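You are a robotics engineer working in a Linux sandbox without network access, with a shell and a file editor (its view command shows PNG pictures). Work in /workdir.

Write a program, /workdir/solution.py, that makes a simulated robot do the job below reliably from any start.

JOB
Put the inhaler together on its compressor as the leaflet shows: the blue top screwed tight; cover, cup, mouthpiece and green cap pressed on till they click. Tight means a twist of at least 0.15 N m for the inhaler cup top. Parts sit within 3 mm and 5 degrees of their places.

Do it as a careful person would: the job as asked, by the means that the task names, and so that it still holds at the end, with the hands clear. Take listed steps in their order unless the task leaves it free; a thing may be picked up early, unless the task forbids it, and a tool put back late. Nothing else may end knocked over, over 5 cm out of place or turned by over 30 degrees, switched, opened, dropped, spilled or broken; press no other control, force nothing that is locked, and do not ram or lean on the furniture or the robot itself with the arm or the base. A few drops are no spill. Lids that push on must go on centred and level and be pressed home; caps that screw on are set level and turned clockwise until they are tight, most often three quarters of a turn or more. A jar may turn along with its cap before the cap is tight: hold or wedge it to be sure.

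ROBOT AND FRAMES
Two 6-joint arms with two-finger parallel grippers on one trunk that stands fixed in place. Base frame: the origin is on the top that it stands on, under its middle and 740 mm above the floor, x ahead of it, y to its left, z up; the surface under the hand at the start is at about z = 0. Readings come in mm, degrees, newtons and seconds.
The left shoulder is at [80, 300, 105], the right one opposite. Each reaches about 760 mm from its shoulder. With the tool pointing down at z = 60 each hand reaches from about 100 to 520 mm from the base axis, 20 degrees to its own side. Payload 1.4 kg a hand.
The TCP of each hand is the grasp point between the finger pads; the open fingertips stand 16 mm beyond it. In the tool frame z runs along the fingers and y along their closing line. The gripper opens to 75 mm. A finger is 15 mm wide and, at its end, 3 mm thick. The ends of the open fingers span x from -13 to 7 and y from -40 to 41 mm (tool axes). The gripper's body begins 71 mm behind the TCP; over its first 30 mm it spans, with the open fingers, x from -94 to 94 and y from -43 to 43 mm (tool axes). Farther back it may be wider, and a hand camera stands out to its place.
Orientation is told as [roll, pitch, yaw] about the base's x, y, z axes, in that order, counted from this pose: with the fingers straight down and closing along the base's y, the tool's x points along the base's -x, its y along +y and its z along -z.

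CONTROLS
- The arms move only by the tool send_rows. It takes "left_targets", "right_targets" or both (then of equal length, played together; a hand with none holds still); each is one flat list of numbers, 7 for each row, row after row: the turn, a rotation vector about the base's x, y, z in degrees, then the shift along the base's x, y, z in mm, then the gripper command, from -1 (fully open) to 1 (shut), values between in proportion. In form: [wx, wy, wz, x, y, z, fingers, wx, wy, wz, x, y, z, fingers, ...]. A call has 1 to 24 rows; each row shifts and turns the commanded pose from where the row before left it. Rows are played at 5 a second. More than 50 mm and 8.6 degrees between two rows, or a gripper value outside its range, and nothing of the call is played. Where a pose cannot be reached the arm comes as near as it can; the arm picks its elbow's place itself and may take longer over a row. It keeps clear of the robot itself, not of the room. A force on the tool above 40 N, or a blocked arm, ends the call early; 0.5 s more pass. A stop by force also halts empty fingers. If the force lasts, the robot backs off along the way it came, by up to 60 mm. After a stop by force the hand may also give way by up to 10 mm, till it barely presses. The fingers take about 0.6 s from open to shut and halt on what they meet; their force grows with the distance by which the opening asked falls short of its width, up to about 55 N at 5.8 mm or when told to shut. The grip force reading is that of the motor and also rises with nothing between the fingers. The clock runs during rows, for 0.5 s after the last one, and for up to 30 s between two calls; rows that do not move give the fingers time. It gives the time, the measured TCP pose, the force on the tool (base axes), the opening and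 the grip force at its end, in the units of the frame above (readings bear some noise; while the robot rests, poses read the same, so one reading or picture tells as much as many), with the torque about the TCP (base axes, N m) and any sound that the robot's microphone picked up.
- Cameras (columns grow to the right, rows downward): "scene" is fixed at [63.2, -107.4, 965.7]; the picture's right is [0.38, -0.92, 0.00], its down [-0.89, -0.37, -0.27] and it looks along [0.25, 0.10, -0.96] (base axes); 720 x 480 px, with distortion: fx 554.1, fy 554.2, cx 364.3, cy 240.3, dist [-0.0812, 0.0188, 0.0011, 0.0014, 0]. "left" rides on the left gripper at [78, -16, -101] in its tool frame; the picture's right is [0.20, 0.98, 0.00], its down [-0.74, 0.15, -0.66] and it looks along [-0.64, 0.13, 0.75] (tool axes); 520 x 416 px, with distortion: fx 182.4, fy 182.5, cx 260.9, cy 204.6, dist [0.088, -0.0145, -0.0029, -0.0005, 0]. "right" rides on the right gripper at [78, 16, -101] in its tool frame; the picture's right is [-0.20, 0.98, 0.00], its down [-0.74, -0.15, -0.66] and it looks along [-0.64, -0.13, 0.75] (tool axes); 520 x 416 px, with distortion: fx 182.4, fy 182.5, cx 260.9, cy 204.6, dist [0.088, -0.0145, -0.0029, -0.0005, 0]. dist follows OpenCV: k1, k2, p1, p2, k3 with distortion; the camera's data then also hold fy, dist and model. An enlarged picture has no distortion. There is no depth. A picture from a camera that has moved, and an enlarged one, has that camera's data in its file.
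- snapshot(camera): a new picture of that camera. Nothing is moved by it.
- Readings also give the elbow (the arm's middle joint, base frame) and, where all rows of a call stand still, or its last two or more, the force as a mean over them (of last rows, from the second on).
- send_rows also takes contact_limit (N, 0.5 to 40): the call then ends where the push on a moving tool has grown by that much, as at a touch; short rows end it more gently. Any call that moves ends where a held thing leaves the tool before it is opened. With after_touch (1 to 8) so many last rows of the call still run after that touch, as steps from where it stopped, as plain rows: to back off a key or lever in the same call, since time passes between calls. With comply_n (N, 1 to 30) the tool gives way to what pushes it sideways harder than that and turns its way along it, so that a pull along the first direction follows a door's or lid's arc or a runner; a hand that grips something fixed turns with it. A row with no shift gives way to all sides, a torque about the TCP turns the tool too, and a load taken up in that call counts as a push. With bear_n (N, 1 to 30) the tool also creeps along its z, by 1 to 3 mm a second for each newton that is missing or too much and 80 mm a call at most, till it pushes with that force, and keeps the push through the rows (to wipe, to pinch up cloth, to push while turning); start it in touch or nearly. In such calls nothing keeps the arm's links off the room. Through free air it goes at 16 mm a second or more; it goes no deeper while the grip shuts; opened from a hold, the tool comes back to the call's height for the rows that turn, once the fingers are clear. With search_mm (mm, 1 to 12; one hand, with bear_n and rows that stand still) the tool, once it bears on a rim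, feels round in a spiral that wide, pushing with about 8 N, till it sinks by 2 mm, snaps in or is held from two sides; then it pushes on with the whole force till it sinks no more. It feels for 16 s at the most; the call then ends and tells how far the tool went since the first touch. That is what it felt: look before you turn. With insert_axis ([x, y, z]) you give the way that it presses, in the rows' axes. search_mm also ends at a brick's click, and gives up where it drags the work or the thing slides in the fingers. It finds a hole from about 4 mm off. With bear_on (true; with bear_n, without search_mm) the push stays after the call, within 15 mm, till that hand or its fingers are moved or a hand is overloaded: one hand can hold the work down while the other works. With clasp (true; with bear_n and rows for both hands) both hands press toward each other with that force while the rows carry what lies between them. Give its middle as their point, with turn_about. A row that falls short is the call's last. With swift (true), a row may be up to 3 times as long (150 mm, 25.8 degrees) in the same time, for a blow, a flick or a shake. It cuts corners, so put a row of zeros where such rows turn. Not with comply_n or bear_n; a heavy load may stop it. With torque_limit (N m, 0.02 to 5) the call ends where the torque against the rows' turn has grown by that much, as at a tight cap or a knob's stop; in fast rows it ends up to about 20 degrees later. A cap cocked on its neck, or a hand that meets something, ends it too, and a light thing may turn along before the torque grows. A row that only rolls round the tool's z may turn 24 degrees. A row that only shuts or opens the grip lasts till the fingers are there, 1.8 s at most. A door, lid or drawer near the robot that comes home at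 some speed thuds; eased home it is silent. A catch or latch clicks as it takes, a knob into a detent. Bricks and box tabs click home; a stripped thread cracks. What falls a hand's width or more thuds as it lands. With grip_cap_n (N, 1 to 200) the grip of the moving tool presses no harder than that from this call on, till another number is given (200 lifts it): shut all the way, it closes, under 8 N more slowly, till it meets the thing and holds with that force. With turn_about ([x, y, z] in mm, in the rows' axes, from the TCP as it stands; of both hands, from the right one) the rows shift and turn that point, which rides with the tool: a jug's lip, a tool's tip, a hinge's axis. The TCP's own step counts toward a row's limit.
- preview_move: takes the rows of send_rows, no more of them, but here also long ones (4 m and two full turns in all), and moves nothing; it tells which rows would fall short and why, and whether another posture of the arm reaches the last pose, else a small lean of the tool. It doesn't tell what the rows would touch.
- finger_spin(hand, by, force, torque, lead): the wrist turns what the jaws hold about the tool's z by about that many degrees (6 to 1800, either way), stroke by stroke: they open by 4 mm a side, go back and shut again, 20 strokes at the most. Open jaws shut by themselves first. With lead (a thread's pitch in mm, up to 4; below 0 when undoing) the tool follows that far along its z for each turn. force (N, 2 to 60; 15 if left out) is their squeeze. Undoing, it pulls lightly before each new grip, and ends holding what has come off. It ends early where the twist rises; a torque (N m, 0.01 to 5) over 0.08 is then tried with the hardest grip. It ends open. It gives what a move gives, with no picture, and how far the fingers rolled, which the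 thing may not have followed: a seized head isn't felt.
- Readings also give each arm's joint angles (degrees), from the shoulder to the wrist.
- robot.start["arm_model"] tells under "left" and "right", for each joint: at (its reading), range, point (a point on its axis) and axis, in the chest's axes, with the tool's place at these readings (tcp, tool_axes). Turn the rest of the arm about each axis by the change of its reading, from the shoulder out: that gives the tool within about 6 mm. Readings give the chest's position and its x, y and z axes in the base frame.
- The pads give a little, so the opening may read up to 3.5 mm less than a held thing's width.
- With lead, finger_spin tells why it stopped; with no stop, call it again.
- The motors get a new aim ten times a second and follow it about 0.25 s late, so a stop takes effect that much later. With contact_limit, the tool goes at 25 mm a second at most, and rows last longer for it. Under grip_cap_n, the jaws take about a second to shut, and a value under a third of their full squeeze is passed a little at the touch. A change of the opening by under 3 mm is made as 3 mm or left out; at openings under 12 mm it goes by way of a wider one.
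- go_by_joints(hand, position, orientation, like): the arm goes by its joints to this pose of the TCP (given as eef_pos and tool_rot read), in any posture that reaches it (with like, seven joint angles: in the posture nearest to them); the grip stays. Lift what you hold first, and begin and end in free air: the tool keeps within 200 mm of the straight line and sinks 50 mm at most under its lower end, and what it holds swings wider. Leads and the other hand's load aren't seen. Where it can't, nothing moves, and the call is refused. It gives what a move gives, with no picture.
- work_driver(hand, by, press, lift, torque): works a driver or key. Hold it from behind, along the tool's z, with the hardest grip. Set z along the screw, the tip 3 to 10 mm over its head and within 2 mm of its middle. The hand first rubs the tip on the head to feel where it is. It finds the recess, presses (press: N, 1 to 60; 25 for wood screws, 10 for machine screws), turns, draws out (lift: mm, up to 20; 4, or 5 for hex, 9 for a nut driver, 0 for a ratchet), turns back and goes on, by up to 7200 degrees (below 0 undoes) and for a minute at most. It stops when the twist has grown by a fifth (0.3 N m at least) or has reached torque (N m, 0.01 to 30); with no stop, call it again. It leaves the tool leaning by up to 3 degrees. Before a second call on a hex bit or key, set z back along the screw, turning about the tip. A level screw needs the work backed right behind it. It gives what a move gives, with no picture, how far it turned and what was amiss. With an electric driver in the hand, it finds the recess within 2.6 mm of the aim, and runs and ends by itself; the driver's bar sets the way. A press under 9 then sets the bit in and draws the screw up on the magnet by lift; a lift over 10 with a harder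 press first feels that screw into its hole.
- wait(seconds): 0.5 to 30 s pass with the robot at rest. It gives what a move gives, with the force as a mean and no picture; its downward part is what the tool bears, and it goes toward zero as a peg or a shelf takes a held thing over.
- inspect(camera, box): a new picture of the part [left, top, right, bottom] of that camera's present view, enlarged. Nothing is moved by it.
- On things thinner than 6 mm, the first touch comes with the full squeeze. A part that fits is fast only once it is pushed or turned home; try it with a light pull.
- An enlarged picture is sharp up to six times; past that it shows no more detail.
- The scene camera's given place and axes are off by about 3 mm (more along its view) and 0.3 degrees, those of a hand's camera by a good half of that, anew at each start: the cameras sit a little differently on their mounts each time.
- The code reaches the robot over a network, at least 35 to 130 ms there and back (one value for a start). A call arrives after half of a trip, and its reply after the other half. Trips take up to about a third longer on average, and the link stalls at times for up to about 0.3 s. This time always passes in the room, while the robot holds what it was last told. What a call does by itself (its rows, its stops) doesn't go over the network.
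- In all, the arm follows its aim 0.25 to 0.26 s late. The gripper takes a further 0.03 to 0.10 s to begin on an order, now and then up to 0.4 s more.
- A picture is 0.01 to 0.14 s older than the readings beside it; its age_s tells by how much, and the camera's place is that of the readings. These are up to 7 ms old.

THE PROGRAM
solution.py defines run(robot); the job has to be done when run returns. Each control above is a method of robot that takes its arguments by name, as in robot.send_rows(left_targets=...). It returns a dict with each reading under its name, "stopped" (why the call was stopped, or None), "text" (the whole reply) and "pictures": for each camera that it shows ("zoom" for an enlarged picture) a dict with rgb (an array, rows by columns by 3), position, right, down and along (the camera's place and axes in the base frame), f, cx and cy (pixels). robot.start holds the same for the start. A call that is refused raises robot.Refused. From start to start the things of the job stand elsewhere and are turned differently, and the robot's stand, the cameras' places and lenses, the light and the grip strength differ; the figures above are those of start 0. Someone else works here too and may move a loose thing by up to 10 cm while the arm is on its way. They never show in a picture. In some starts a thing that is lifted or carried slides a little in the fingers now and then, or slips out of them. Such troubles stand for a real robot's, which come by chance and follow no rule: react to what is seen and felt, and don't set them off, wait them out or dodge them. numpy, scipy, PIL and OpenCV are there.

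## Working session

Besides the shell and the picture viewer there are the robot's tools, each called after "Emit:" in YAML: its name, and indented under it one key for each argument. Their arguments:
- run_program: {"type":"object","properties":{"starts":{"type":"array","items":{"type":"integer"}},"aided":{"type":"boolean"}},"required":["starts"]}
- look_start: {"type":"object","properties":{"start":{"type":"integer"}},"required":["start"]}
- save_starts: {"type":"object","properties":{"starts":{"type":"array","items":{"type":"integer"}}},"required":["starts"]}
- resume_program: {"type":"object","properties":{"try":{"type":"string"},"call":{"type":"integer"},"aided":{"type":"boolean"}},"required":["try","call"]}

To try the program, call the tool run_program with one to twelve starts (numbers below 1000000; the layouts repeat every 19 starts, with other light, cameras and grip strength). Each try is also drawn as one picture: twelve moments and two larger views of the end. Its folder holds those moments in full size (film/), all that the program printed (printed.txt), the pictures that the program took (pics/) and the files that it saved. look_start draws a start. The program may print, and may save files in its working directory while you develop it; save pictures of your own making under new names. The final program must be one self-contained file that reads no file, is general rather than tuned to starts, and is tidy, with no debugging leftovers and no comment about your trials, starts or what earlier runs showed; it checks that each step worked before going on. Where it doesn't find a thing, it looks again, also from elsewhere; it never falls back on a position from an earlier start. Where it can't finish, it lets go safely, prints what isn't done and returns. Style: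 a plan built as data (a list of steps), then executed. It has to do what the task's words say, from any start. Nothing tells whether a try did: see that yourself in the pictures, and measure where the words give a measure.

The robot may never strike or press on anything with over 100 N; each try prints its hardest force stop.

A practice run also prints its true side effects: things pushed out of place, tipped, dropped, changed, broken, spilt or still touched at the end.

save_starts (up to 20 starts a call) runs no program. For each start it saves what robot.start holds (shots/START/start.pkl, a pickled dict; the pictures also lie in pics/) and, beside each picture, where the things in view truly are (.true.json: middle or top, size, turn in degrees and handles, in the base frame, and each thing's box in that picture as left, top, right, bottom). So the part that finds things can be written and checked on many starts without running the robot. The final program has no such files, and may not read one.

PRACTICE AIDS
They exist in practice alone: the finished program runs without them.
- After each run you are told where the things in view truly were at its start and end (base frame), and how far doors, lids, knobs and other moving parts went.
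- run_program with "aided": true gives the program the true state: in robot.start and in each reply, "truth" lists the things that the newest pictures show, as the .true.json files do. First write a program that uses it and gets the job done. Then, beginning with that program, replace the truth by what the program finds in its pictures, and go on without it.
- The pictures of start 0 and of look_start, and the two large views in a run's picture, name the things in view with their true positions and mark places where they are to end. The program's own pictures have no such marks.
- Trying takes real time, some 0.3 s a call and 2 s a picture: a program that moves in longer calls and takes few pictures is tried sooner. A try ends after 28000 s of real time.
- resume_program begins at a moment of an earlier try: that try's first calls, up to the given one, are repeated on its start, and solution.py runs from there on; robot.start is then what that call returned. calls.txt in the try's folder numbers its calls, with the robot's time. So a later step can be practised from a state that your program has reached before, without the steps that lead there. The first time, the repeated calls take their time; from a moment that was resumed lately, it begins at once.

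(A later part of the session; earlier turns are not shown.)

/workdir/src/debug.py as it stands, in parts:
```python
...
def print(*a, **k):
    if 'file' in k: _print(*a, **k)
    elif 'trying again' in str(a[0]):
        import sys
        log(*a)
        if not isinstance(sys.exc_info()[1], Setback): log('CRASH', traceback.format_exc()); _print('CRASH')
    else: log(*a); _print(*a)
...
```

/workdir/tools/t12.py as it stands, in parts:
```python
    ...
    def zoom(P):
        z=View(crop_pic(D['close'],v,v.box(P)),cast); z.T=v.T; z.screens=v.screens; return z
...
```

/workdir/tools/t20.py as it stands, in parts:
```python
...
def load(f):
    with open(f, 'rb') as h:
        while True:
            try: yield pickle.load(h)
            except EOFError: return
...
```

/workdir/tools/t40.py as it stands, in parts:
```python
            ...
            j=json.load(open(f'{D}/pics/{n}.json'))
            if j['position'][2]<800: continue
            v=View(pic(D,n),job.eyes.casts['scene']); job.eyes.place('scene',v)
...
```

Emit:
run_program:
  starts: [112,113,114,115,116,117,118,119,120,121,122,123]

```text
start 112: the program ran to its end; ended at 1053 s after 594 calls; force stops 0; side effects: none; picture: runs/037_start112/film.png
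truly, at the start (base frame, mm): inhaler compressor middle [337.0, 4.0, 49.0], turned -92.0 degrees; felt air filter middle [250.0, 157.0, 19.0], turned -76.0 degrees; mist jet cone middle [465.0, -86.0, 31.0], turned 66.0 degrees; air filter cover middle [317.0, 132.0, 21.0], turned 61.0 degrees; inhaler medicine cup middle [249.0, -127.0, 27.0], turned 72.0 degrees; inhaler cup top middle [366.0, -256.0, 29.0], turned 167.0 degrees; inhaler mouthpiece middle [319.0, -164.0, 20.0], turned -153.0 degrees; air valve cap middle [229.0, 347.0, 7.0], turned -10.0 degrees; blue work board middle [337.0, 4.0, 11.0], turned -92.0 degrees; inhaler leaflet middle [612.0, -39.0, 133.0], turned -92.0 degrees
truly, at the end (base frame, mm): inhaler compressor middle [337.0, 4.0, 49.0], turned -93.0 degrees; mist jet cone middle [335.0, -36.0, 115.0], turned 68.0 degrees; air filter cover middle [339.0, 50.0, 89.0], turned -61.0 degrees; inhaler medicine cup middle [335.0, -36.0, 100.0], turned -180.0 degrees; inhaler cup top middle [335.0, -36.0, 136.0], turned 180.0 degrees; inhaler mouthpiece middle [317.0, -35.0, 164.0], turned -94.0 degrees; air valve cap middle [335.0, -36.0, 185.0], turned 168.0 degrees
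truly, parts that move: left sliding door slides from 0 (shut) to 519 (open) mm: 519 at the start, 519 to 519 on the way, 519 at the end
The inhaler is put together.

start 113: the program ran to its end; ended at 1223 s after 712 calls; force stops 0; side effects: none; picture: runs/037_start113/film.png
truly, at the start (base frame, mm): inhaler compressor middle [366.0, 119.0, 49.0], turned 170.0 degrees; felt air filter middle [221.0, -3.0, 19.0], turned 57.0 degrees; mist jet cone middle [450.0, -122.0, 31.0], turned 92.0 degrees; air filter cover middle [205.0, 114.0, 21.0], turned -177.0 degrees; inhaler medicine cup middle [252.0, -210.0, 27.0], turned -42.0 degrees; inhaler cup top middle [329.0, -241.0, 26.0], turned -18.0 degrees; inhaler mouthpiece middle [337.0, -170.0, 20.0], turned 14.0 degrees; air valve cap middle [222.0, 280.0, 15.0], turned -96.0 degrees; blue work board middle [334.0, 37.0, 11.0], turned -90.0 degrees; inhaler leaflet middle [599.0, 14.0, 133.0], turned -90.0 degrees; hand balm carton middle [306.0, 440.0, -190.0], turned -90.0 degrees; green work board middle [224.0, 440.0, -211.0], turned -90.0 degrees; purple work board middle [224.0, -100.0, -203.0], turned -90.0 degrees
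truly, at the end (base frame, mm): inhaler compressor middle [366.0, 120.0, 49.0], turned 170.0 degrees; mist jet cone middle [327.0, 126.0, 115.0], turned 54.0 degrees; air filter cover middle [412.0, 112.0, 89.0], turned -82.0 degrees; inhaler medicine cup middle [327.0, 127.0, 100.0], turned 173.0 degrees; inhaler cup top middle [327.0, 127.0, 136.0], turned 153.0 degrees; inhaler mouthpiece middle [330.0, 145.0, 164.0], turned 169.0 degrees; air valve cap middle [327.0, 127.0, 185.0], turned 148.0 degrees; blue work board middle [335.0, 38.0, 11.0], turned -90.0 degrees; hand balm carton middle [306.0, 440.0, -190.0], turned -90.0 degrees; green work board middle [224.0, 440.0, -211.0], turned -90.0 degrees; inhaler leaflet middle [599.0, 14.0, 133.0], turned -90.0 degrees
truly, parts that move: left sliding door slides from 0 (shut) to 519 (open) mm: 519 at the start, 519 to 519 on the way, 519 at the end
filter: the filter can't be lined up; trying again
The inhaler is put together.

start 114: the program ran to its end; ended at 999 s after 555 calls; force stops 0; side effects: none; picture: runs/037_start114/film.png
truly, at the start (base frame, mm): inhaler compressor middle [418.0, -25.0, 49.0], turned 89.0 degrees; felt air filter middle [185.0, 12.0, 9.0], turned -91.0 degrees; mist jet cone middle [352.0, 183.0, 31.0], turned -60.0 degrees; air filter cover middle [290.0, 127.0, 21.0], turned 45.0 degrees; inhaler medicine cup middle [286.0, -98.0, 27.0], turned -12.0 degrees; inhaler cup top middle [369.0, -220.0, 29.0], turned -138.0 degrees; inhaler mouthpiece middle [371.0, -152.0, 31.0], turned -94.0 degrees; air valve cap middle [265.0, 263.0, 15.0], turned 148.0 degrees; blue work board middle [335.0, 11.0, 11.0], turned -94.0 degrees; inhaler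 leaflet middle [614.0, -44.0, 133.0], turned -88.0 degrees
truly, at the end (base frame, mm): inhaler compressor middle [417.0, -24.0, 49.0], turned 88.0 degrees; mist jet cone middle [418.0, 16.0, 115.0], turned 12.0 degrees; air filter cover middle [415.0, -70.0, 89.0], turned 13.0 degrees; inhaler medicine cup middle [418.0, 16.0, 100.0], turned -179.0 degrees; inhaler cup top middle [418.0, 16.0, 136.0], turned -111.0 degrees; inhaler mouthpiece middle [437.0, 16.0, 163.0], turned 88.0 degrees; air valve cap middle [418.0, 16.0, 185.0], turned 102.0 degrees
truly, parts that move: left sliding door slides from 0 (shut) to 519 (open) mm: 519 at the start, 519 to 519 on the way, 519 at the end
The inhaler is put together.

start 115: the program ran to its end; ended at 990 s after 564 calls; force stops 0; side effects: none; picture: runs/037_start115/film.png
truly, at the start (base frame, mm): inhaler compressor middle [385.0, -127.0, 49.0], turned -164.0 degrees; felt air filter middle [301.0, 12.0, 19.0], turned -45.0 degrees; mist jet cone middle [447.0, 13.0, 31.0], turned 7.0 degrees; air filter cover middle [229.0, 129.0, 21.0], turned -143.0 degrees; inhaler medicine cup middle [256.0, -292.0, 27.0], turned -2.0 degrees; inhaler cup top middle [446.0, -337.0, 29.0], turned -67.0 degrees; inhaler mouthpiece middle [374.0, -240.0, 20.0], turned 23.0 degrees; air valve cap middle [218.0, 202.0, 7.0], turned -61.0 degrees; blue work board middle [335.0, -103.0, 11.0], turned -92.0 degrees; inhaler leaflet middle [598.0, -125.0, 133.0], turned -91.0 degrees
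truly, at the end (base frame, mm): inhaler compressor middle [385.0, -126.0, 49.0], turned -164.0 degrees; air filter cover middle [429.0, -113.0, 89.0], turned 174.0 degrees; inhaler medicine cup middle [347.0, -137.0, 100.0], turned -91.0 degrees; inhaler cup top middle [347.0, -137.0, 136.0], turned 24.0 degrees; inhaler mouthpiece middle [342.0, -119.0, 163.0], turned -164.0 degrees; air valve cap middle [346.0, -136.0, 185.0], turned -105.0 degrees
truly, parts that move: left sliding door slides from 0 (shut) to 519 (open) mm: 519 at the start, 519 to 519 on the way, 519 at the end
The inhaler is put together.

start 116: the program ran to its end; ended at 1023 s after 595 calls; force stops 0; side effects: none; picture: runs/037_start116/film.png
truly, at the start (base frame, mm): inhaler compressor middle [408.0, 136.0, 49.0], turned 92.0 degrees; felt air filter middle [265.0, 87.0, 19.0], turned 27.0 degrees; mist jet cone middle [429.0, 14.0, 31.0], turned 126.0 degrees; air filter cover middle [447.0, 333.0, 21.0], turned -165.0 degrees; inhaler medicine cup middle [228.0, -117.0, 27.0], turned -14.0 degrees; inhaler cup top middle [429.0, -139.0, 29.0], turned 35.0 degrees; inhaler mouthpiece middle [324.0, 42.0, 20.0], turned -75.0 degrees; blue work board middle [335.0, 93.0, 11.0], turned -88.0 degrees; inhaler leaflet middle [595.0, 97.0, 133.0], turned -90.0 degrees
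truly, at the end (base frame, mm): inhaler compressor middle [408.0, 136.0, 49.0], turned 92.0 degrees; mist jet cone middle [407.0, 176.0, 115.0], turned 36.0 degrees; air filter cover middle [410.0, 90.0, 89.0], turned 121.0 degrees; inhaler medicine cup middle [407.0, 176.0, 100.0], turned -163.0 degrees; inhaler cup top middle [407.0, 176.0, 136.0], turned 80.0 degrees; inhaler mouthpiece middle [425.0, 177.0, 164.0], turned 93.0 degrees; air valve cap middle [407.0, 176.0, 185.0], turned -90.0 degrees
truly, parts that move: left sliding door slides from 0 (shut) to 519 (open) mm: 519 at the start, 519 to 519 on the way, 519 at the end
The inhaler is put together.

start 117: the program ran to its end; ended at 1103 s after 612 calls; force stops 0; side effects: none; picture: runs/037_start117/film.png
truly, at the start (base frame, mm): inhaler compressor middle [339.0, -90.0, 49.0], turned -90.0 degrees; felt air filter middle [226.0, 105.0, 19.0], turned -16.0 degrees; mist jet cone middle [437.0, -48.0, 31.0], turned 152.0 degrees; air filter cover middle [225.0, -162.0, 21.0], turned -70.0 degrees; inhaler medicine cup middle [216.0, -48.0, 27.0], turned -64.0 degrees; inhaler cup top middle [437.0, -353.0, 29.0], turned 173.0 degrees; inhaler mouthpiece middle [442.0, -280.0, 20.0], turned 113.0 degrees; air valve cap middle [116.0, 164.0, 7.0], turned 158.0 degrees; blue work board middle [339.0, -90.0, 11.0], turned -90.0 degrees; inhaler leaflet middle [602.0, -31.0, 133.0], turned -88.0 degrees
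truly, at the end (base frame, mm): inhaler compressor middle [340.0, -90.0, 49.0], turned -90.0 degrees; mist jet cone middle [340.0, -130.0, 115.0], turned -178.0 degrees; air filter cover middle [340.0, -44.0, 89.0], turned -55.0 degrees; inhaler medicine cup middle [340.0, -130.0, 100.0], turned -167.0 degrees; inhaler cup top middle [340.0, -130.0, 136.0], turned -125.0 degrees; inhaler mouthpiece middle [321.0, -130.0, 164.0], turned -91.0 degrees; air valve cap middle [340.0, -130.0, 185.0], turned 8.0 degrees
truly, parts that move: left sliding door slides from 0 (shut) to 519 (open) mm: 519 at the start, 519 to 519 on the way, 519 at the end
The inhaler is put together.

start 118: the program ran to its end; ended at 1196 s after 721 calls; force stops 0; side effects: none; picture: runs/037_start118/film.png
truly, at the start (base frame, mm): inhaler compressor middle [339.0, 60.0, 49.0], turned -90.0 degrees; felt air filter middle [305.0, 176.0, 19.0], turned 175.0 degrees; mist jet cone middle [435.0, 170.0, 31.0], turned 171.0 degrees; air filter cover middle [228.0, 193.0, 21.0], turned 66.0 degrees; inhaler medicine cup middle [188.0, 146.0, 22.0], turned 112.0 degrees; inhaler cup top middle [375.0, -203.0, 29.0], turned 58.0 degrees; inhaler mouthpiece middle [454.0, 17.0, 20.0], turned 167.0 degrees; air valve cap middle [206.0, 334.0, 11.0], turned -179.0 degrees; blue work board middle [339.0, 60.0, 11.0], turned -90.0 degrees; inhaler leaflet middle [614.0, 53.0, 133.0], turned -91.0 degrees
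truly, at the end (base frame, mm): inhaler compressor middle [338.0, 60.0, 49.0], turned -91.0 degrees; mist jet cone middle [337.0, 20.0, 115.0], turned -70.0 degrees; air filter cover middle [339.0, 106.0, 89.0], turned -99.0 degrees; inhaler medicine cup middle [338.0, 20.0, 100.0], turned -109.0 degrees; inhaler cup top middle [338.0, 20.0, 136.0], turned 56.0 degrees; inhaler mouthpiece middle [319.0, 21.0, 163.0], turned -92.0 degrees; air valve cap middle [337.0, 20.0, 185.0], turned -12.0 degrees
truly, parts that move: left sliding door slides from 0 (shut) to 519 (open) mm: 519 at the start, 519 to 519 on the way, 519 at the end
The inhaler is put together.

start 119: the program ran to its end; ended at 1043 s after 583 calls; force stops 0; side effects: none; picture: runs/037_start119/film.png
truly, at the start (base frame, mm): inhaler compressor middle [369.0, 54.0, 49.0], turned -97.0 degrees; felt air filter middle [216.0, 23.0, 19.0], turned 167.0 degrees; mist jet cone middle [410.0, 205.0, 31.0], turned 147.0 degrees; air filter cover middle [336.0, 278.0, 19.0], turned -21.0 degrees; inhaler medicine cup middle [120.0, -135.0, 19.0], turned 8.0 degrees; inhaler cup top middle [365.0, -229.0, 29.0], turned -87.0 degrees; inhaler mouthpiece middle [454.0, -82.0, 20.0], turned -69.0 degrees; air valve cap middle [276.0, 342.0, 7.0], turned 61.0 degrees; blue work board middle [337.0, 5.0, 11.0], turned -87.0 degrees; inhaler leaflet middle [608.0, -37.0, 133.0], turned -91.0 degrees
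truly, at the end (base frame, mm): inhaler compressor middle [369.0, 55.0, 49.0], turned -97.0 degrees; mist jet cone middle [364.0, 15.0, 115.0], turned 154.0 degrees; air filter cover middle [375.0, 100.0, 89.0], turned -178.0 degrees; inhaler medicine cup middle [365.0, 15.0, 100.0], turned -53.0 degrees; inhaler cup top middle [365.0, 15.0, 136.0], turned -47.0 degrees; inhaler mouthpiece middle [346.0, 17.0, 163.0], turned -96.0 degrees; air valve cap middle [364.0, 15.0, 186.0], turned 129.0 degrees
truly, parts that move: left sliding door slides from 0 (shut) to 519 (open) mm: 519 at the start, 519 to 519 on the way, 519 at the end
The inhaler is put together.

start 120: the program ran to its end; ended at 1218 s after 690 calls; force stops 0; side effects: none; picture: runs/037_start120/film.png
truly, at the start (base frame, mm): inhaler compressor middle [339.0, 10.0, 49.0], turned -90.0 degrees; felt air filter middle [251.0, -25.0, 19.0], turned -106.0 degrees; mist jet cone middle [424.0, 168.0, 31.0], turned 46.0 degrees; air filter cover middle [290.0, 198.0, 21.0], turned 164.0 degrees; inhaler medicine cup middle [282.0, -222.0, 27.0], turned -120.0 degrees; inhaler cup top middle [454.0, -295.0, 21.0], turned 2.0 degrees; inhaler mouthpiece middle [445.0, 51.0, 20.0], turned -148.0 degrees; air valve cap middle [178.0, 313.0, 7.0], turned -108.0 degrees; blue work board middle [339.0, 10.0, 11.0], turned -90.0 degrees; inhaler leaflet middle [611.0, 37.0, 133.0], turned -89.0 degrees
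truly, at the end (base frame, mm): inhaler compressor middle [339.0, 10.0, 49.0], turned -90.0 degrees; air filter cover middle [339.0, 56.0, 89.0], turned 89.0 degrees; inhaler medicine cup middle [339.0, -30.0, 100.0], turned -88.0 degrees; inhaler cup top middle [339.0, -30.0, 136.0], turned 54.0 degrees; inhaler mouthpiece middle [321.0, -30.0, 164.0], turned -90.0 degrees; air valve cap middle [339.0, -30.0, 185.0], turned 27.0 degrees
truly, parts that move: left sliding door slides from 0 (shut) to 519 (open) mm: 519 at the start, 519 to 519 on the way, 519 at the end
The inhaler is put together.

start 121: the program ran to its end; ended at 1048 s after 583 calls; force stops 0; side effects: none; picture: runs/037_start121/film.png
truly, at the start (base frame, mm): inhaler compressor middle [380.0, 41.0, 49.0], turned -86.0 degrees; felt air filter middle [126.0, 238.0, 9.0], turned -92.0 degrees; mist jet cone middle [306.0, 225.0, 31.0], turned 118.0 degrees; air filter cover middle [148.0, 170.0, 20.0], turned 169.0 degrees; inhaler medicine cup middle [196.0, -18.0, 27.0], turned 59.0 degrees; inhaler cup top middle [408.0, -240.0, 29.0], turned -66.0 degrees; inhaler mouthpiece middle [316.0, -135.0, 20.0], turned 53.0 degrees; air valve cap middle [157.0, 352.0, 7.0], turned 135.0 degrees; inhaler leaflet middle [561.0, 40.0, 133.0], turned -90.0 degrees; blue work board middle [289.0, 10.0, 11.0], turned -90.0 degrees
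truly, at the end (base frame, mm): inhaler compressor middle [380.0, 41.0, 49.0], turned -87.0 degrees; mist jet cone middle [382.0, 1.0, 115.0], turned 151.0 degrees; air filter cover middle [378.0, 87.0, 89.0], turned 23.0 degrees; inhaler medicine cup middle [382.0, 1.0, 100.0], turned 168.0 degrees; inhaler cup top middle [382.0, 1.0, 136.0], turned -93.0 degrees; inhaler mouthpiece middle [364.0, 0.0, 164.0], turned -86.0 degrees; air valve cap middle [382.0, 1.0, 185.0], turned -101.0 degrees
truly, parts that move: left sliding door slides from 0 (shut) to 519 (open) mm: 519 at the start, 519 to 519 on the way, 519 at the end
filter: no way to take the filter to its place; trying again
The inhaler is put together.

start 122: the program ran to its end; ended at 1187 s after 675 calls; force stops 0; side effects: none; picture: runs/037_start122/film.png
truly, at the start (base frame, mm): inhaler compressor middle [396.0, 27.0, 49.0], turned -92.0 degrees; felt air filter middle [251.0, -98.0, 19.0], turned 95.0 degrees; mist jet cone middle [444.0, 187.0, 31.0], turned 91.0 degrees; air filter cover middle [212.0, 109.0, 21.0], turned 120.0 degrees; inhaler medicine cup middle [272.0, 14.0, 27.0], turned 176.0 degrees; inhaler cup top middle [440.0, -244.0, 29.0], turned -68.0 degrees; inhaler mouthpiece middle [315.0, -118.0, 20.0], turned -175.0 degrees; air valve cap middle [203.0, 220.0, 15.0], turned -114.0 degrees; blue work board middle [331.0, -7.0, 11.0], turned -86.0 degrees; inhaler leaflet middle [605.0, 30.0, 133.0], turned -91.0 degrees
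truly, at the end (base frame, mm): inhaler compressor middle [395.0, 27.0, 49.0], turned -93.0 degrees; mist jet cone middle [393.0, -13.0, 115.0], turned 57.0 degrees; air filter cover middle [398.0, 73.0, 89.0], turned 57.0 degrees; inhaler medicine cup middle [393.0, -13.0, 100.0], turned -179.0 degrees; inhaler cup top middle [393.0, -13.0, 136.0], turned -29.0 degrees; inhaler mouthpiece middle [374.0, -12.0, 164.0], turned -93.0 degrees; air valve cap middle [393.0, -13.0, 185.0], turned -176.0 degrees
truly, parts that move: left sliding door slides from 0 (shut) to 519 (open) mm: 519 at the start, 519 to 519 on the way, 519 at the end
cone: the cone can't be lined up; trying again
The inhaler is put together.

start 123: the program ran to its end; ended at 928 s after 519 calls; force stops 0; side effects: none; picture: runs/037_start123/film.png
truly, at the start (base frame, mm): inhaler compressor middle [392.0, 101.0, 49.0], turned 104.0 degrees; felt air filter middle [248.0, 14.0, 19.0], turned -174.0 degrees; mist jet cone middle [392.0, 243.0, 31.0], turned -22.0 degrees; air filter cover middle [220.0, 273.0, 21.0], turned 173.0 degrees; inhaler medicine cup middle [216.0, 79.0, 27.0], turned -87.0 degrees; inhaler cup top middle [363.0, -171.0, 26.0], turned 144.0 degrees; inhaler mouthpiece middle [393.0, -82.0, 20.0], turned -20.0 degrees; blue work board middle [339.0, 110.0, 11.0], turned -90.0 degrees; inhaler leaflet middle [604.0, 57.0, 133.0], turned -87.0 degrees
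truly, at the end (base frame, mm): inhaler compressor middle [392.0, 100.0, 49.0], turned 103.0 degrees; mist jet cone middle [383.0, 140.0, 115.0], turned -21.0 degrees; air filter cover middle [403.0, 56.0, 89.0], turned -174.0 degrees; inhaler medicine cup middle [383.0, 139.0, 100.0], turned 92.0 degrees; inhaler cup top middle [383.0, 139.0, 136.0], turned -141.0 degrees; inhaler mouthpiece middle [401.0, 144.0, 164.0], turned 104.0 degrees; air valve cap middle [383.0, 139.0, 185.0], turned 93.0 degrees
truly, parts that move: left sliding door slides from 0 (shut) to 519 (open) mm: 519 at the start, 519 to 519 on the way, 519 at the end
The inhaler is put together.
```

```bash
cd /workdir && ls runs/037_start120 runs/037_start120/film | head -30 | tr '\n' ' '; echo; sed -n '100,103p' runs/037_start120/calls.txt | cut -c1-260; for d in runs/037_*; do echo "$d $(grep -oi 'thud\|crack\|left the tool\|snap\b\|click\|pop\b\|torque grew\|blocked\|out of reach' $d/calls.txt | sort | uniq -c | tr -s ' \n' ' ') | $(grep -v 'put together' $d/printed.txt | tr '\n' ' ')"; done; cmp solution.py runs/037_start120/solution.py && echo same
```

```text
runs/037_start120: calls.txt film film.png pics printed.txt solution.py  runs/037_start120/film: 00_0s.png 01_33s.png 02_79s.png 03_120s.png 04_187s.png 05_261s.png 06_414s.png 07_582s.png 08_721s.png 09_847s.png 10_1057s.png 11_1218s.png 
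100 148.3 s send_rows
101 148.3 s snapshot
102 148.6 s inspect
103 148.9 s inspect
runs/037_start112  | 
runs/037_start113  | filter: the filter can't be lined up; trying again 
runs/037_start114  | 
runs/037_start115  | 
runs/037_start116  | 
runs/037_start117  | 
runs/037_start118  | 
runs/037_start119  | 
runs/037_start120  | 
runs/037_start121  | filter: no way to take the filter to its place; trying again 
runs/037_start122  | cone: the cone can't be lined up; trying again 
runs/037_start123  | 
same
```

View /workdir/runs/037_start120/film.png

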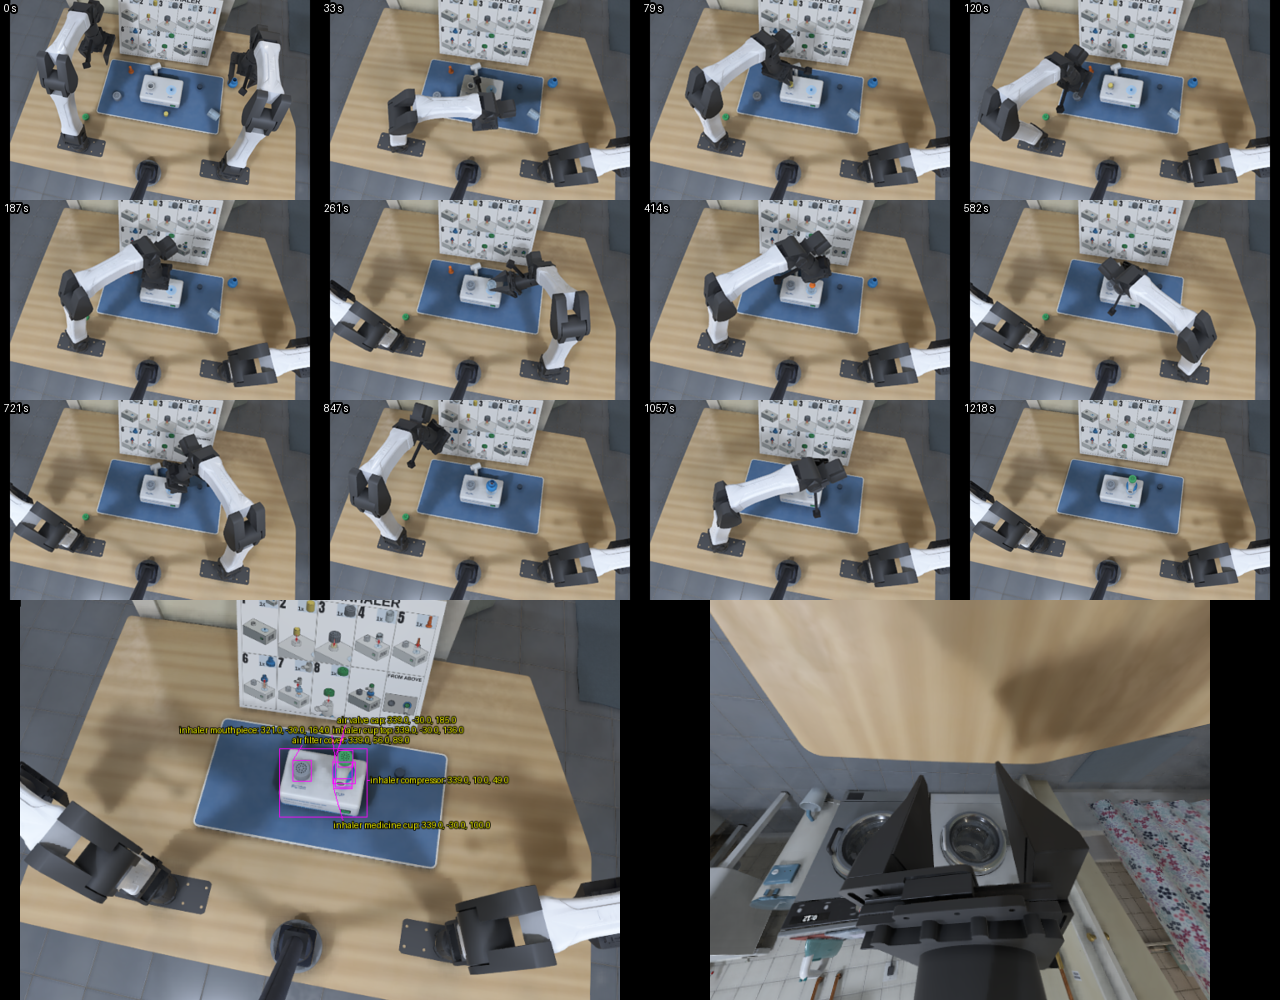

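```bash
cd /workdir && cat > /tmp/chk.py <<'EOF'
import glob,json,cv2,numpy as np
C={112:(337,4,-92),113:(366,119,170),114:(418,-25,89),115:(385,-127,-164),116:(408,136,92),117:(339,-90,-90),118:(339,60,-90),119:(369,54,-97),120:(339,10,-90),121:(380,41,-86),122:(396,27,-92),123:(392,101,104)}
def crop(f,p,half):
    j=json.load(open(f)); R=np.array([j['right'],j['down'],j['along']]); l=R@(p-j['position'])
    if j['position'][2]<800 or j['f']<900: return None
    u=l[:2]/l[2]*j['f']+(j['cx'],j['cy']); h=int(half/l[2]*j['f']); im=cv2.imread(f[:-4]+'png'); x,y=u.astype(int)
    if x<h or y<h or x+h>im.shape[1] or y+h>im.shape[0]: return None
    return cv2.resize(im[y-h:y+h,x-h:x+h],(120,120))
cols=[]
for n,(x,y,a) in C.items():
    D=f'runs/037_start{n}'; d=np.array([np.cos(np.radians(a)),np.sin(np.radians(a)),0]); c=np.array([x,y,0.])
    Z=sorted(glob.glob(D+'/pics/*zoom.json'))
    fil=[crop(f,c-45.8*d+(0,0,92),24) for f in Z]; cone=[crop(f,c+39.9*d+(0,0,125),28) for f in Z]
    def last(ims,test):
        ok=[im for im in ims if im is not None and test(cv2.cvtColor(im[40:80,40:80],cv2.COLOR_BGR2HSV).reshape(-1,3).astype(int)).mean()>0.2]
        return ok[-1] if ok else np.zeros((120,120,3),np.uint8)
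    a_=last(fil,lambda h:(h[:,0]>18)&(h[:,0]<35)&(h[:,1]>80)); b_=last(cone,lambda h:(h[:,0]<18)&(h[:,1]>100))
    e=cv2.imread(sorted(glob.glob(D+'/film/*.png'))[-1]); H,W=e.shape[:2]; e=cv2.resize(e[int(H*.12):int(H*.8),int(W*.2):int(W*.8)],(320,240))
    t=np.hstack([e,np.vstack([a_,b_])]); cv2.putText(t,str(n),(4,18),0,.6,(0,255,255),2); cols.append(t)
cv2.imwrite('/tmp/m.png',np.vstack([np.hstack(cols[k:k+3]) for k in range(0,12,3)]))
EOF
python /tmp/chk.py
```

```text
(no output)
```

View /tmp/m.png

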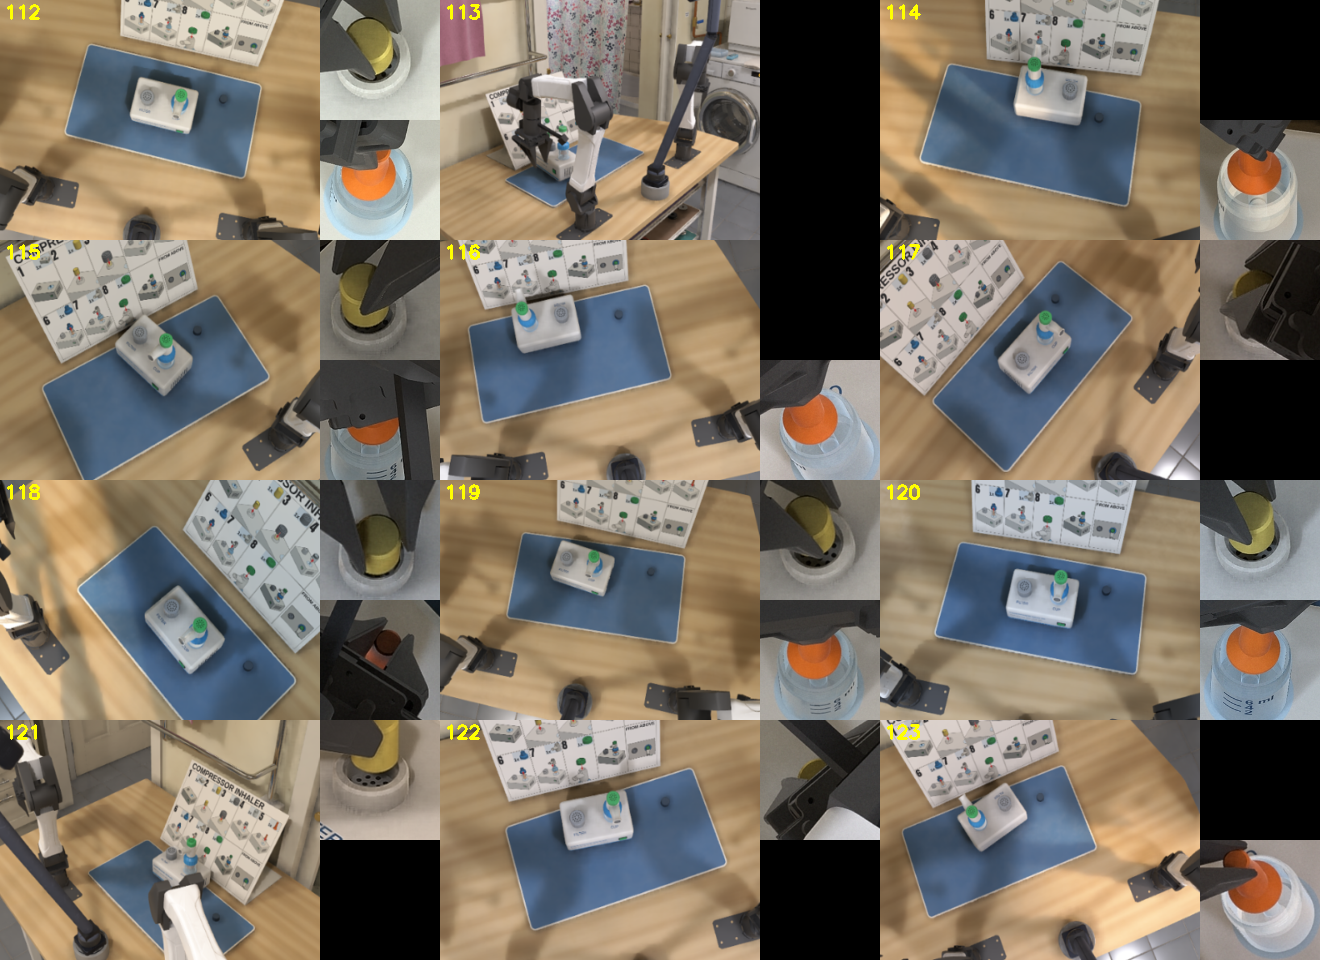

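View /workdir/runs/037_start113/film.png

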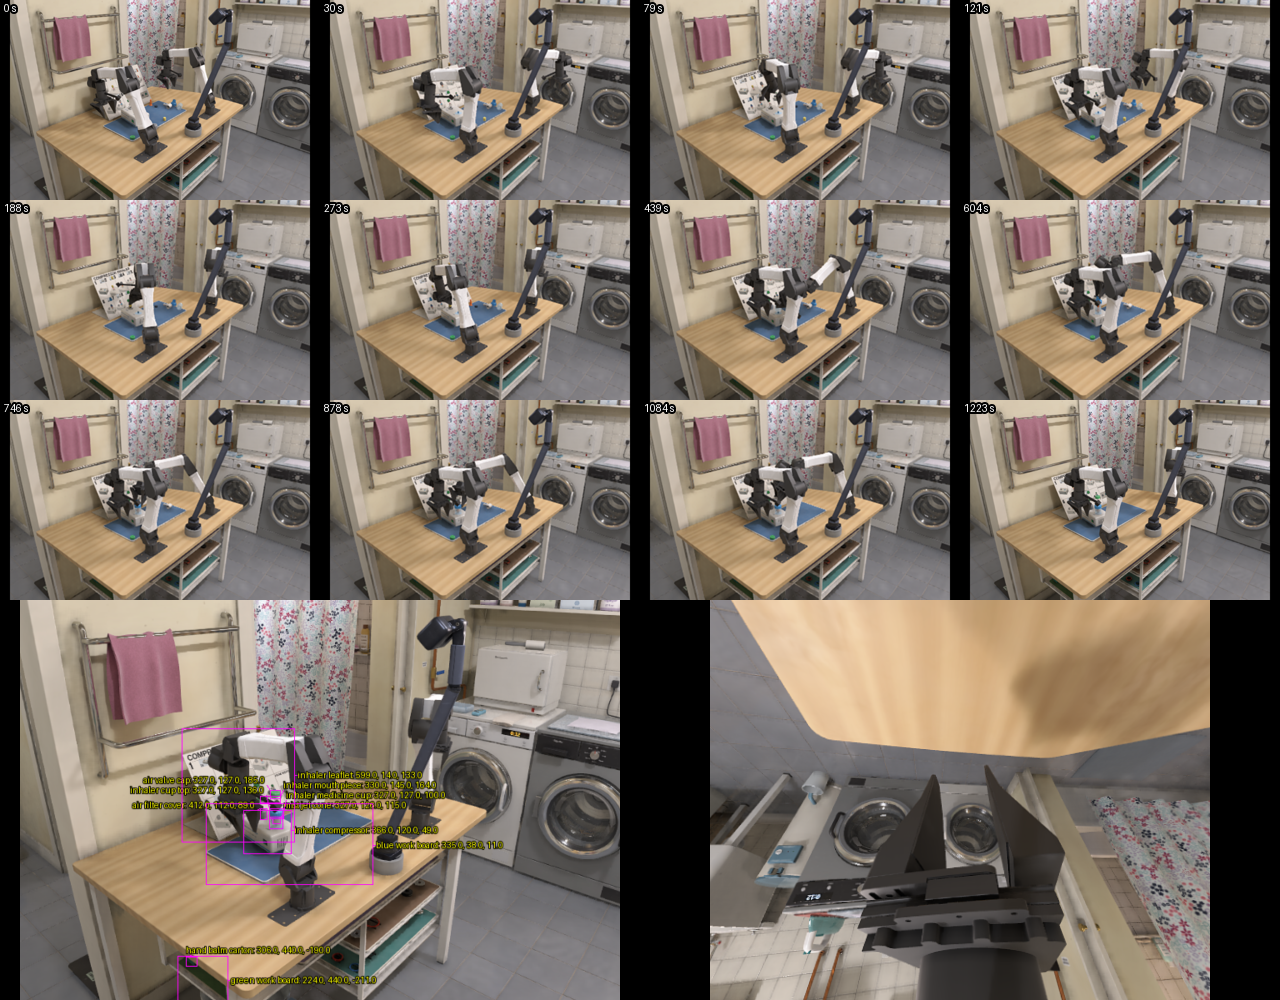

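```bash
cd /workdir && python - <<'EOF'
import glob,json,cv2,numpy as np
for f in sorted(glob.glob('runs/037_*/pics/000_scene.json')): print(f.split('/')[1],np.round(json.load(open(f))['position']))
n=0
for f in glob.glob('runs/*/pics/000_scene.json')+glob.glob('shots/*/pics/000_scene.json'):
    if json.load(open(f))['position'][2]<800: n+=1; print(f.split('/')[1],end=' ')
# the hand camera's first enlarged picture after the fingers let go of the filter and of the cone
C={112:(337,4,-92),113:(366,119,170),114:(418,-25,89),115:(385,-127,-164),116:(408,136,92),117:(339,-90,-90),118:(339,60,-90),119:(369,54,-97),120:(339,10,-90),121:(380,41,-86),122:(396,27,-92),123:(392,101,104)}
rows=[[],[]]
for n,(x,y,a) in C.items():
    d=np.array([np.cos(np.radians(a)),np.sin(np.radians(a)),0]); c=np.array([x,y,0.])
    for k,(p,test) in enumerate(((c-45.8*d+(0,0,90),lambda h:(h[:,0]>20)&(h[:,0]<35)&(h[:,1]>110)),(c+39.9*d+(0,0,122),lambda h:(h[:,0]<16)&(h[:,1]>130)))):
        best=np.zeros((176,220,3),np.uint8)
        for f in sorted(glob.glob(f'runs/037_start{n}/pics/*zoom.json')):
            j=json.load(open(f)); im=cv2.imread(f[:-4]+'png'); H,W=im.shape[:2]
            if abs(W/H-1.25)>.05: continue
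            R=np.array([j['right'],j['down'],j['along']]); l=R@(p-j['position']); 
            if l[2]<50 or np.hypot(*l[:2])>22: continue
            if test(cv2.cvtColor(im[H//3:2*H//3,W//3:2*W//3],cv2.COLOR_BGR2HSV).reshape(-1,3).astype(int)).mean()>0.12: best=cv2.resize(im[::-1,::-1],(220,176))
        cv2.putText(best,str(n),(4,18),0,.6,(0,255,255),2); rows[k].append(best)
cv2.imwrite('/tmp/m.png',np.vstack([np.hstack(r[k:k+6]) for r in rows for k in (0,6)]))
EOF
```

```text
037_start112 [ 109.  -34. 1014.]
037_start113 [-686. 1101.  762.]
037_start114 [  7. -59. 953.]
037_start115 [  20.   72. 1012.]
037_start116 [  60.   50. 1042.]
037_start117 [  92.  165. 1021.]
037_start118 [ 120. -113. 1002.]
037_start119 [  79.  -66. 1015.]
037_start120 [-30. -55. 985.]
037_start121 [-316. -694.  992.]
037_start122 [128.  72. 982.]
037_start123 [ 101.   63. 1030.]
026_start57 037_start113 024_start57 57 
```

View /tmp/m.png

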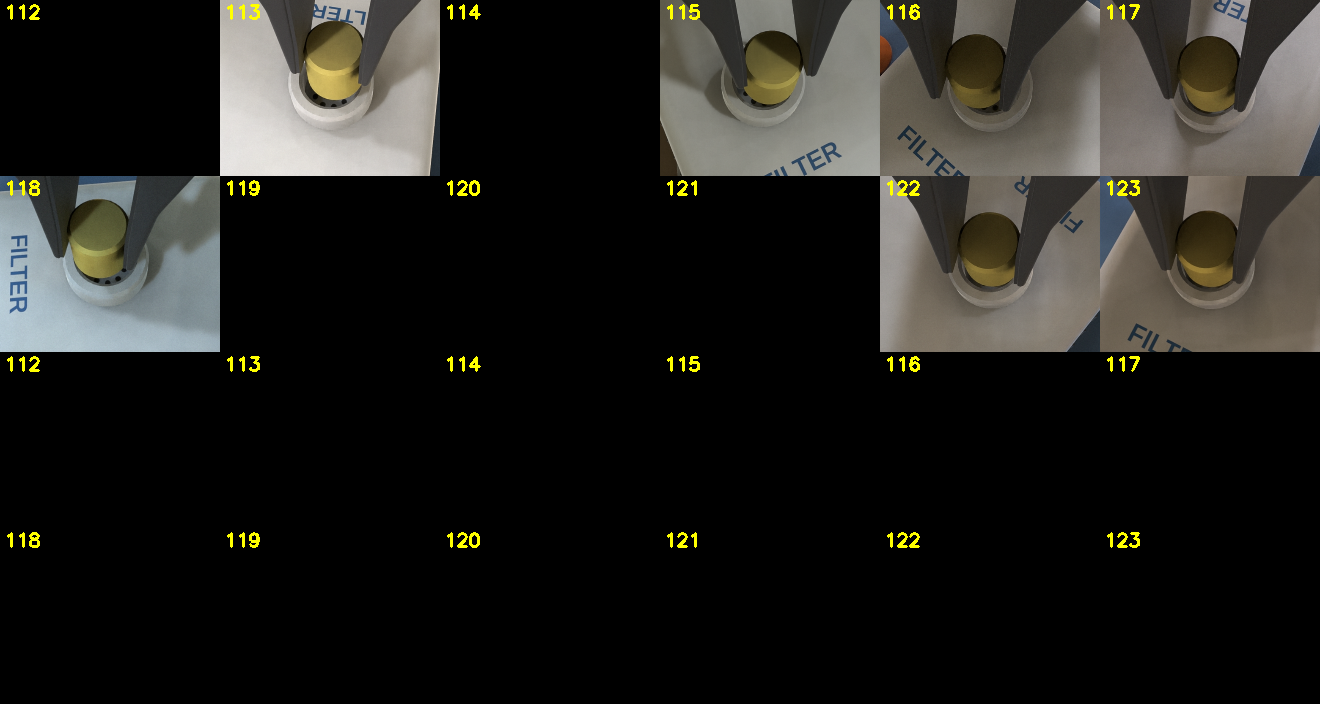

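```bash
cd /workdir && python - <<'EOF'
import glob,json,cv2,numpy as np
C={112:(337,4,-92),113:(366,119,170),114:(418,-25,89),115:(385,-127,-164),116:(408,136,92),117:(339,-90,-90),118:(339,60,-90),119:(369,54,-97),120:(339,10,-90),121:(380,41,-86),122:(396,27,-92),123:(392,101,104)}
rows=[[],[]]
for n,(x,y,a) in C.items():
    d=np.array([np.cos(np.radians(a)),np.sin(np.radians(a)),0]); c=np.array([x,y,0.])
    Z=sorted(glob.glob(f'runs/037_start{n}/pics/*zoom.json')); got=[]
    for k,(p,test) in enumerate(((c-45.8*d+(0,0,87),lambda h:(h[:,0]>20)&(h[:,0]<38)&(h[:,1]>90)),(c+39.9*d+(0,0,115),lambda h:(h[:,0]<16)&(h[:,1]>110)))):
        best=np.zeros((176,220,3),np.uint8); tag=''
        for f in Z:
            j=json.load(open(f))
            if abs(j['cx'])>1e4 or j['position'][2]>500: continue
            R=np.array([j['right'],j['down'],j['along']]); l=R@(p-j['position'])
            if not 50<l[2]<260: continue
            im=cv2.imread(f[:-4]+'png'); H,W=im.shape[:2]; u=l[:2]/l[2]*j['f']+(j['cx'],j['cy'])
            if np.hypot(u[0]-W/2,u[1]-H/2)>W/4: continue
            if test(cv2.cvtColor(im[H//3:2*H//3,W//3:2*W//3],cv2.COLOR_BGR2HSV).reshape(-1,3).astype(int)).mean()>0.04:
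                if k==0 or l[2]>0: best=cv2.resize(im[::-1,::-1],(220,176)); tag=f[-13:-10]
            if k==1 and tag and (lambda h:((h[:,0]>95)&(h[:,0]<112)&(h[:,1]>150)&(h[:,2]>110)).mean())(cv2.cvtColor(im[H//3:2*H//3,W//3:2*W//3],cv2.COLOR_BGR2HSV).reshape(-1,3))>0.3: break
        cv2.putText(best,f'{n} {tag}',(4,18),0,.6,(0,255,255),2); rows[k].append(best); got.append(tag)
    print(n,len(Z),Z[-1][-13:-10],got,end='; ')
cv2.imwrite('/tmp/m.png',np.vstack([np.hstack(r[k:k+6]) for r in rows for k in (0,6)]))
EOF
```

```text
112 118 646 ['099', '315']; 113 167 767 ['252', '444']; 114 110 604 ['119', '320']; 115 102 617 ['137', '331']; 116 114 648 ['124', '332']; 117 119 666 ['124', '310']; 118 224 776 ['263', '409']; 119 119 636 ['114', '343']; 120 131 746 ['118', '373']; 121 137 634 ['141', '388']; 122 126 731 ['123', '394']; 123 99 569 ['107', '299']; 
```

View /tmp/m.png

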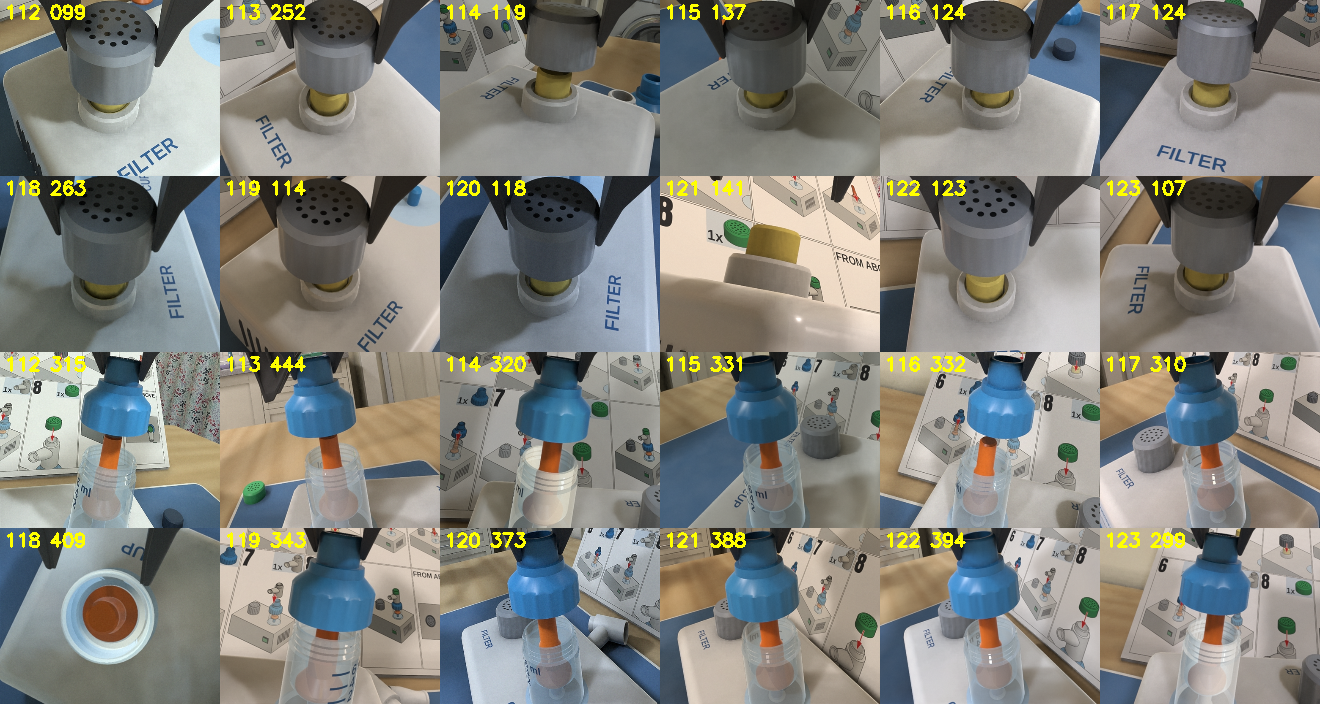

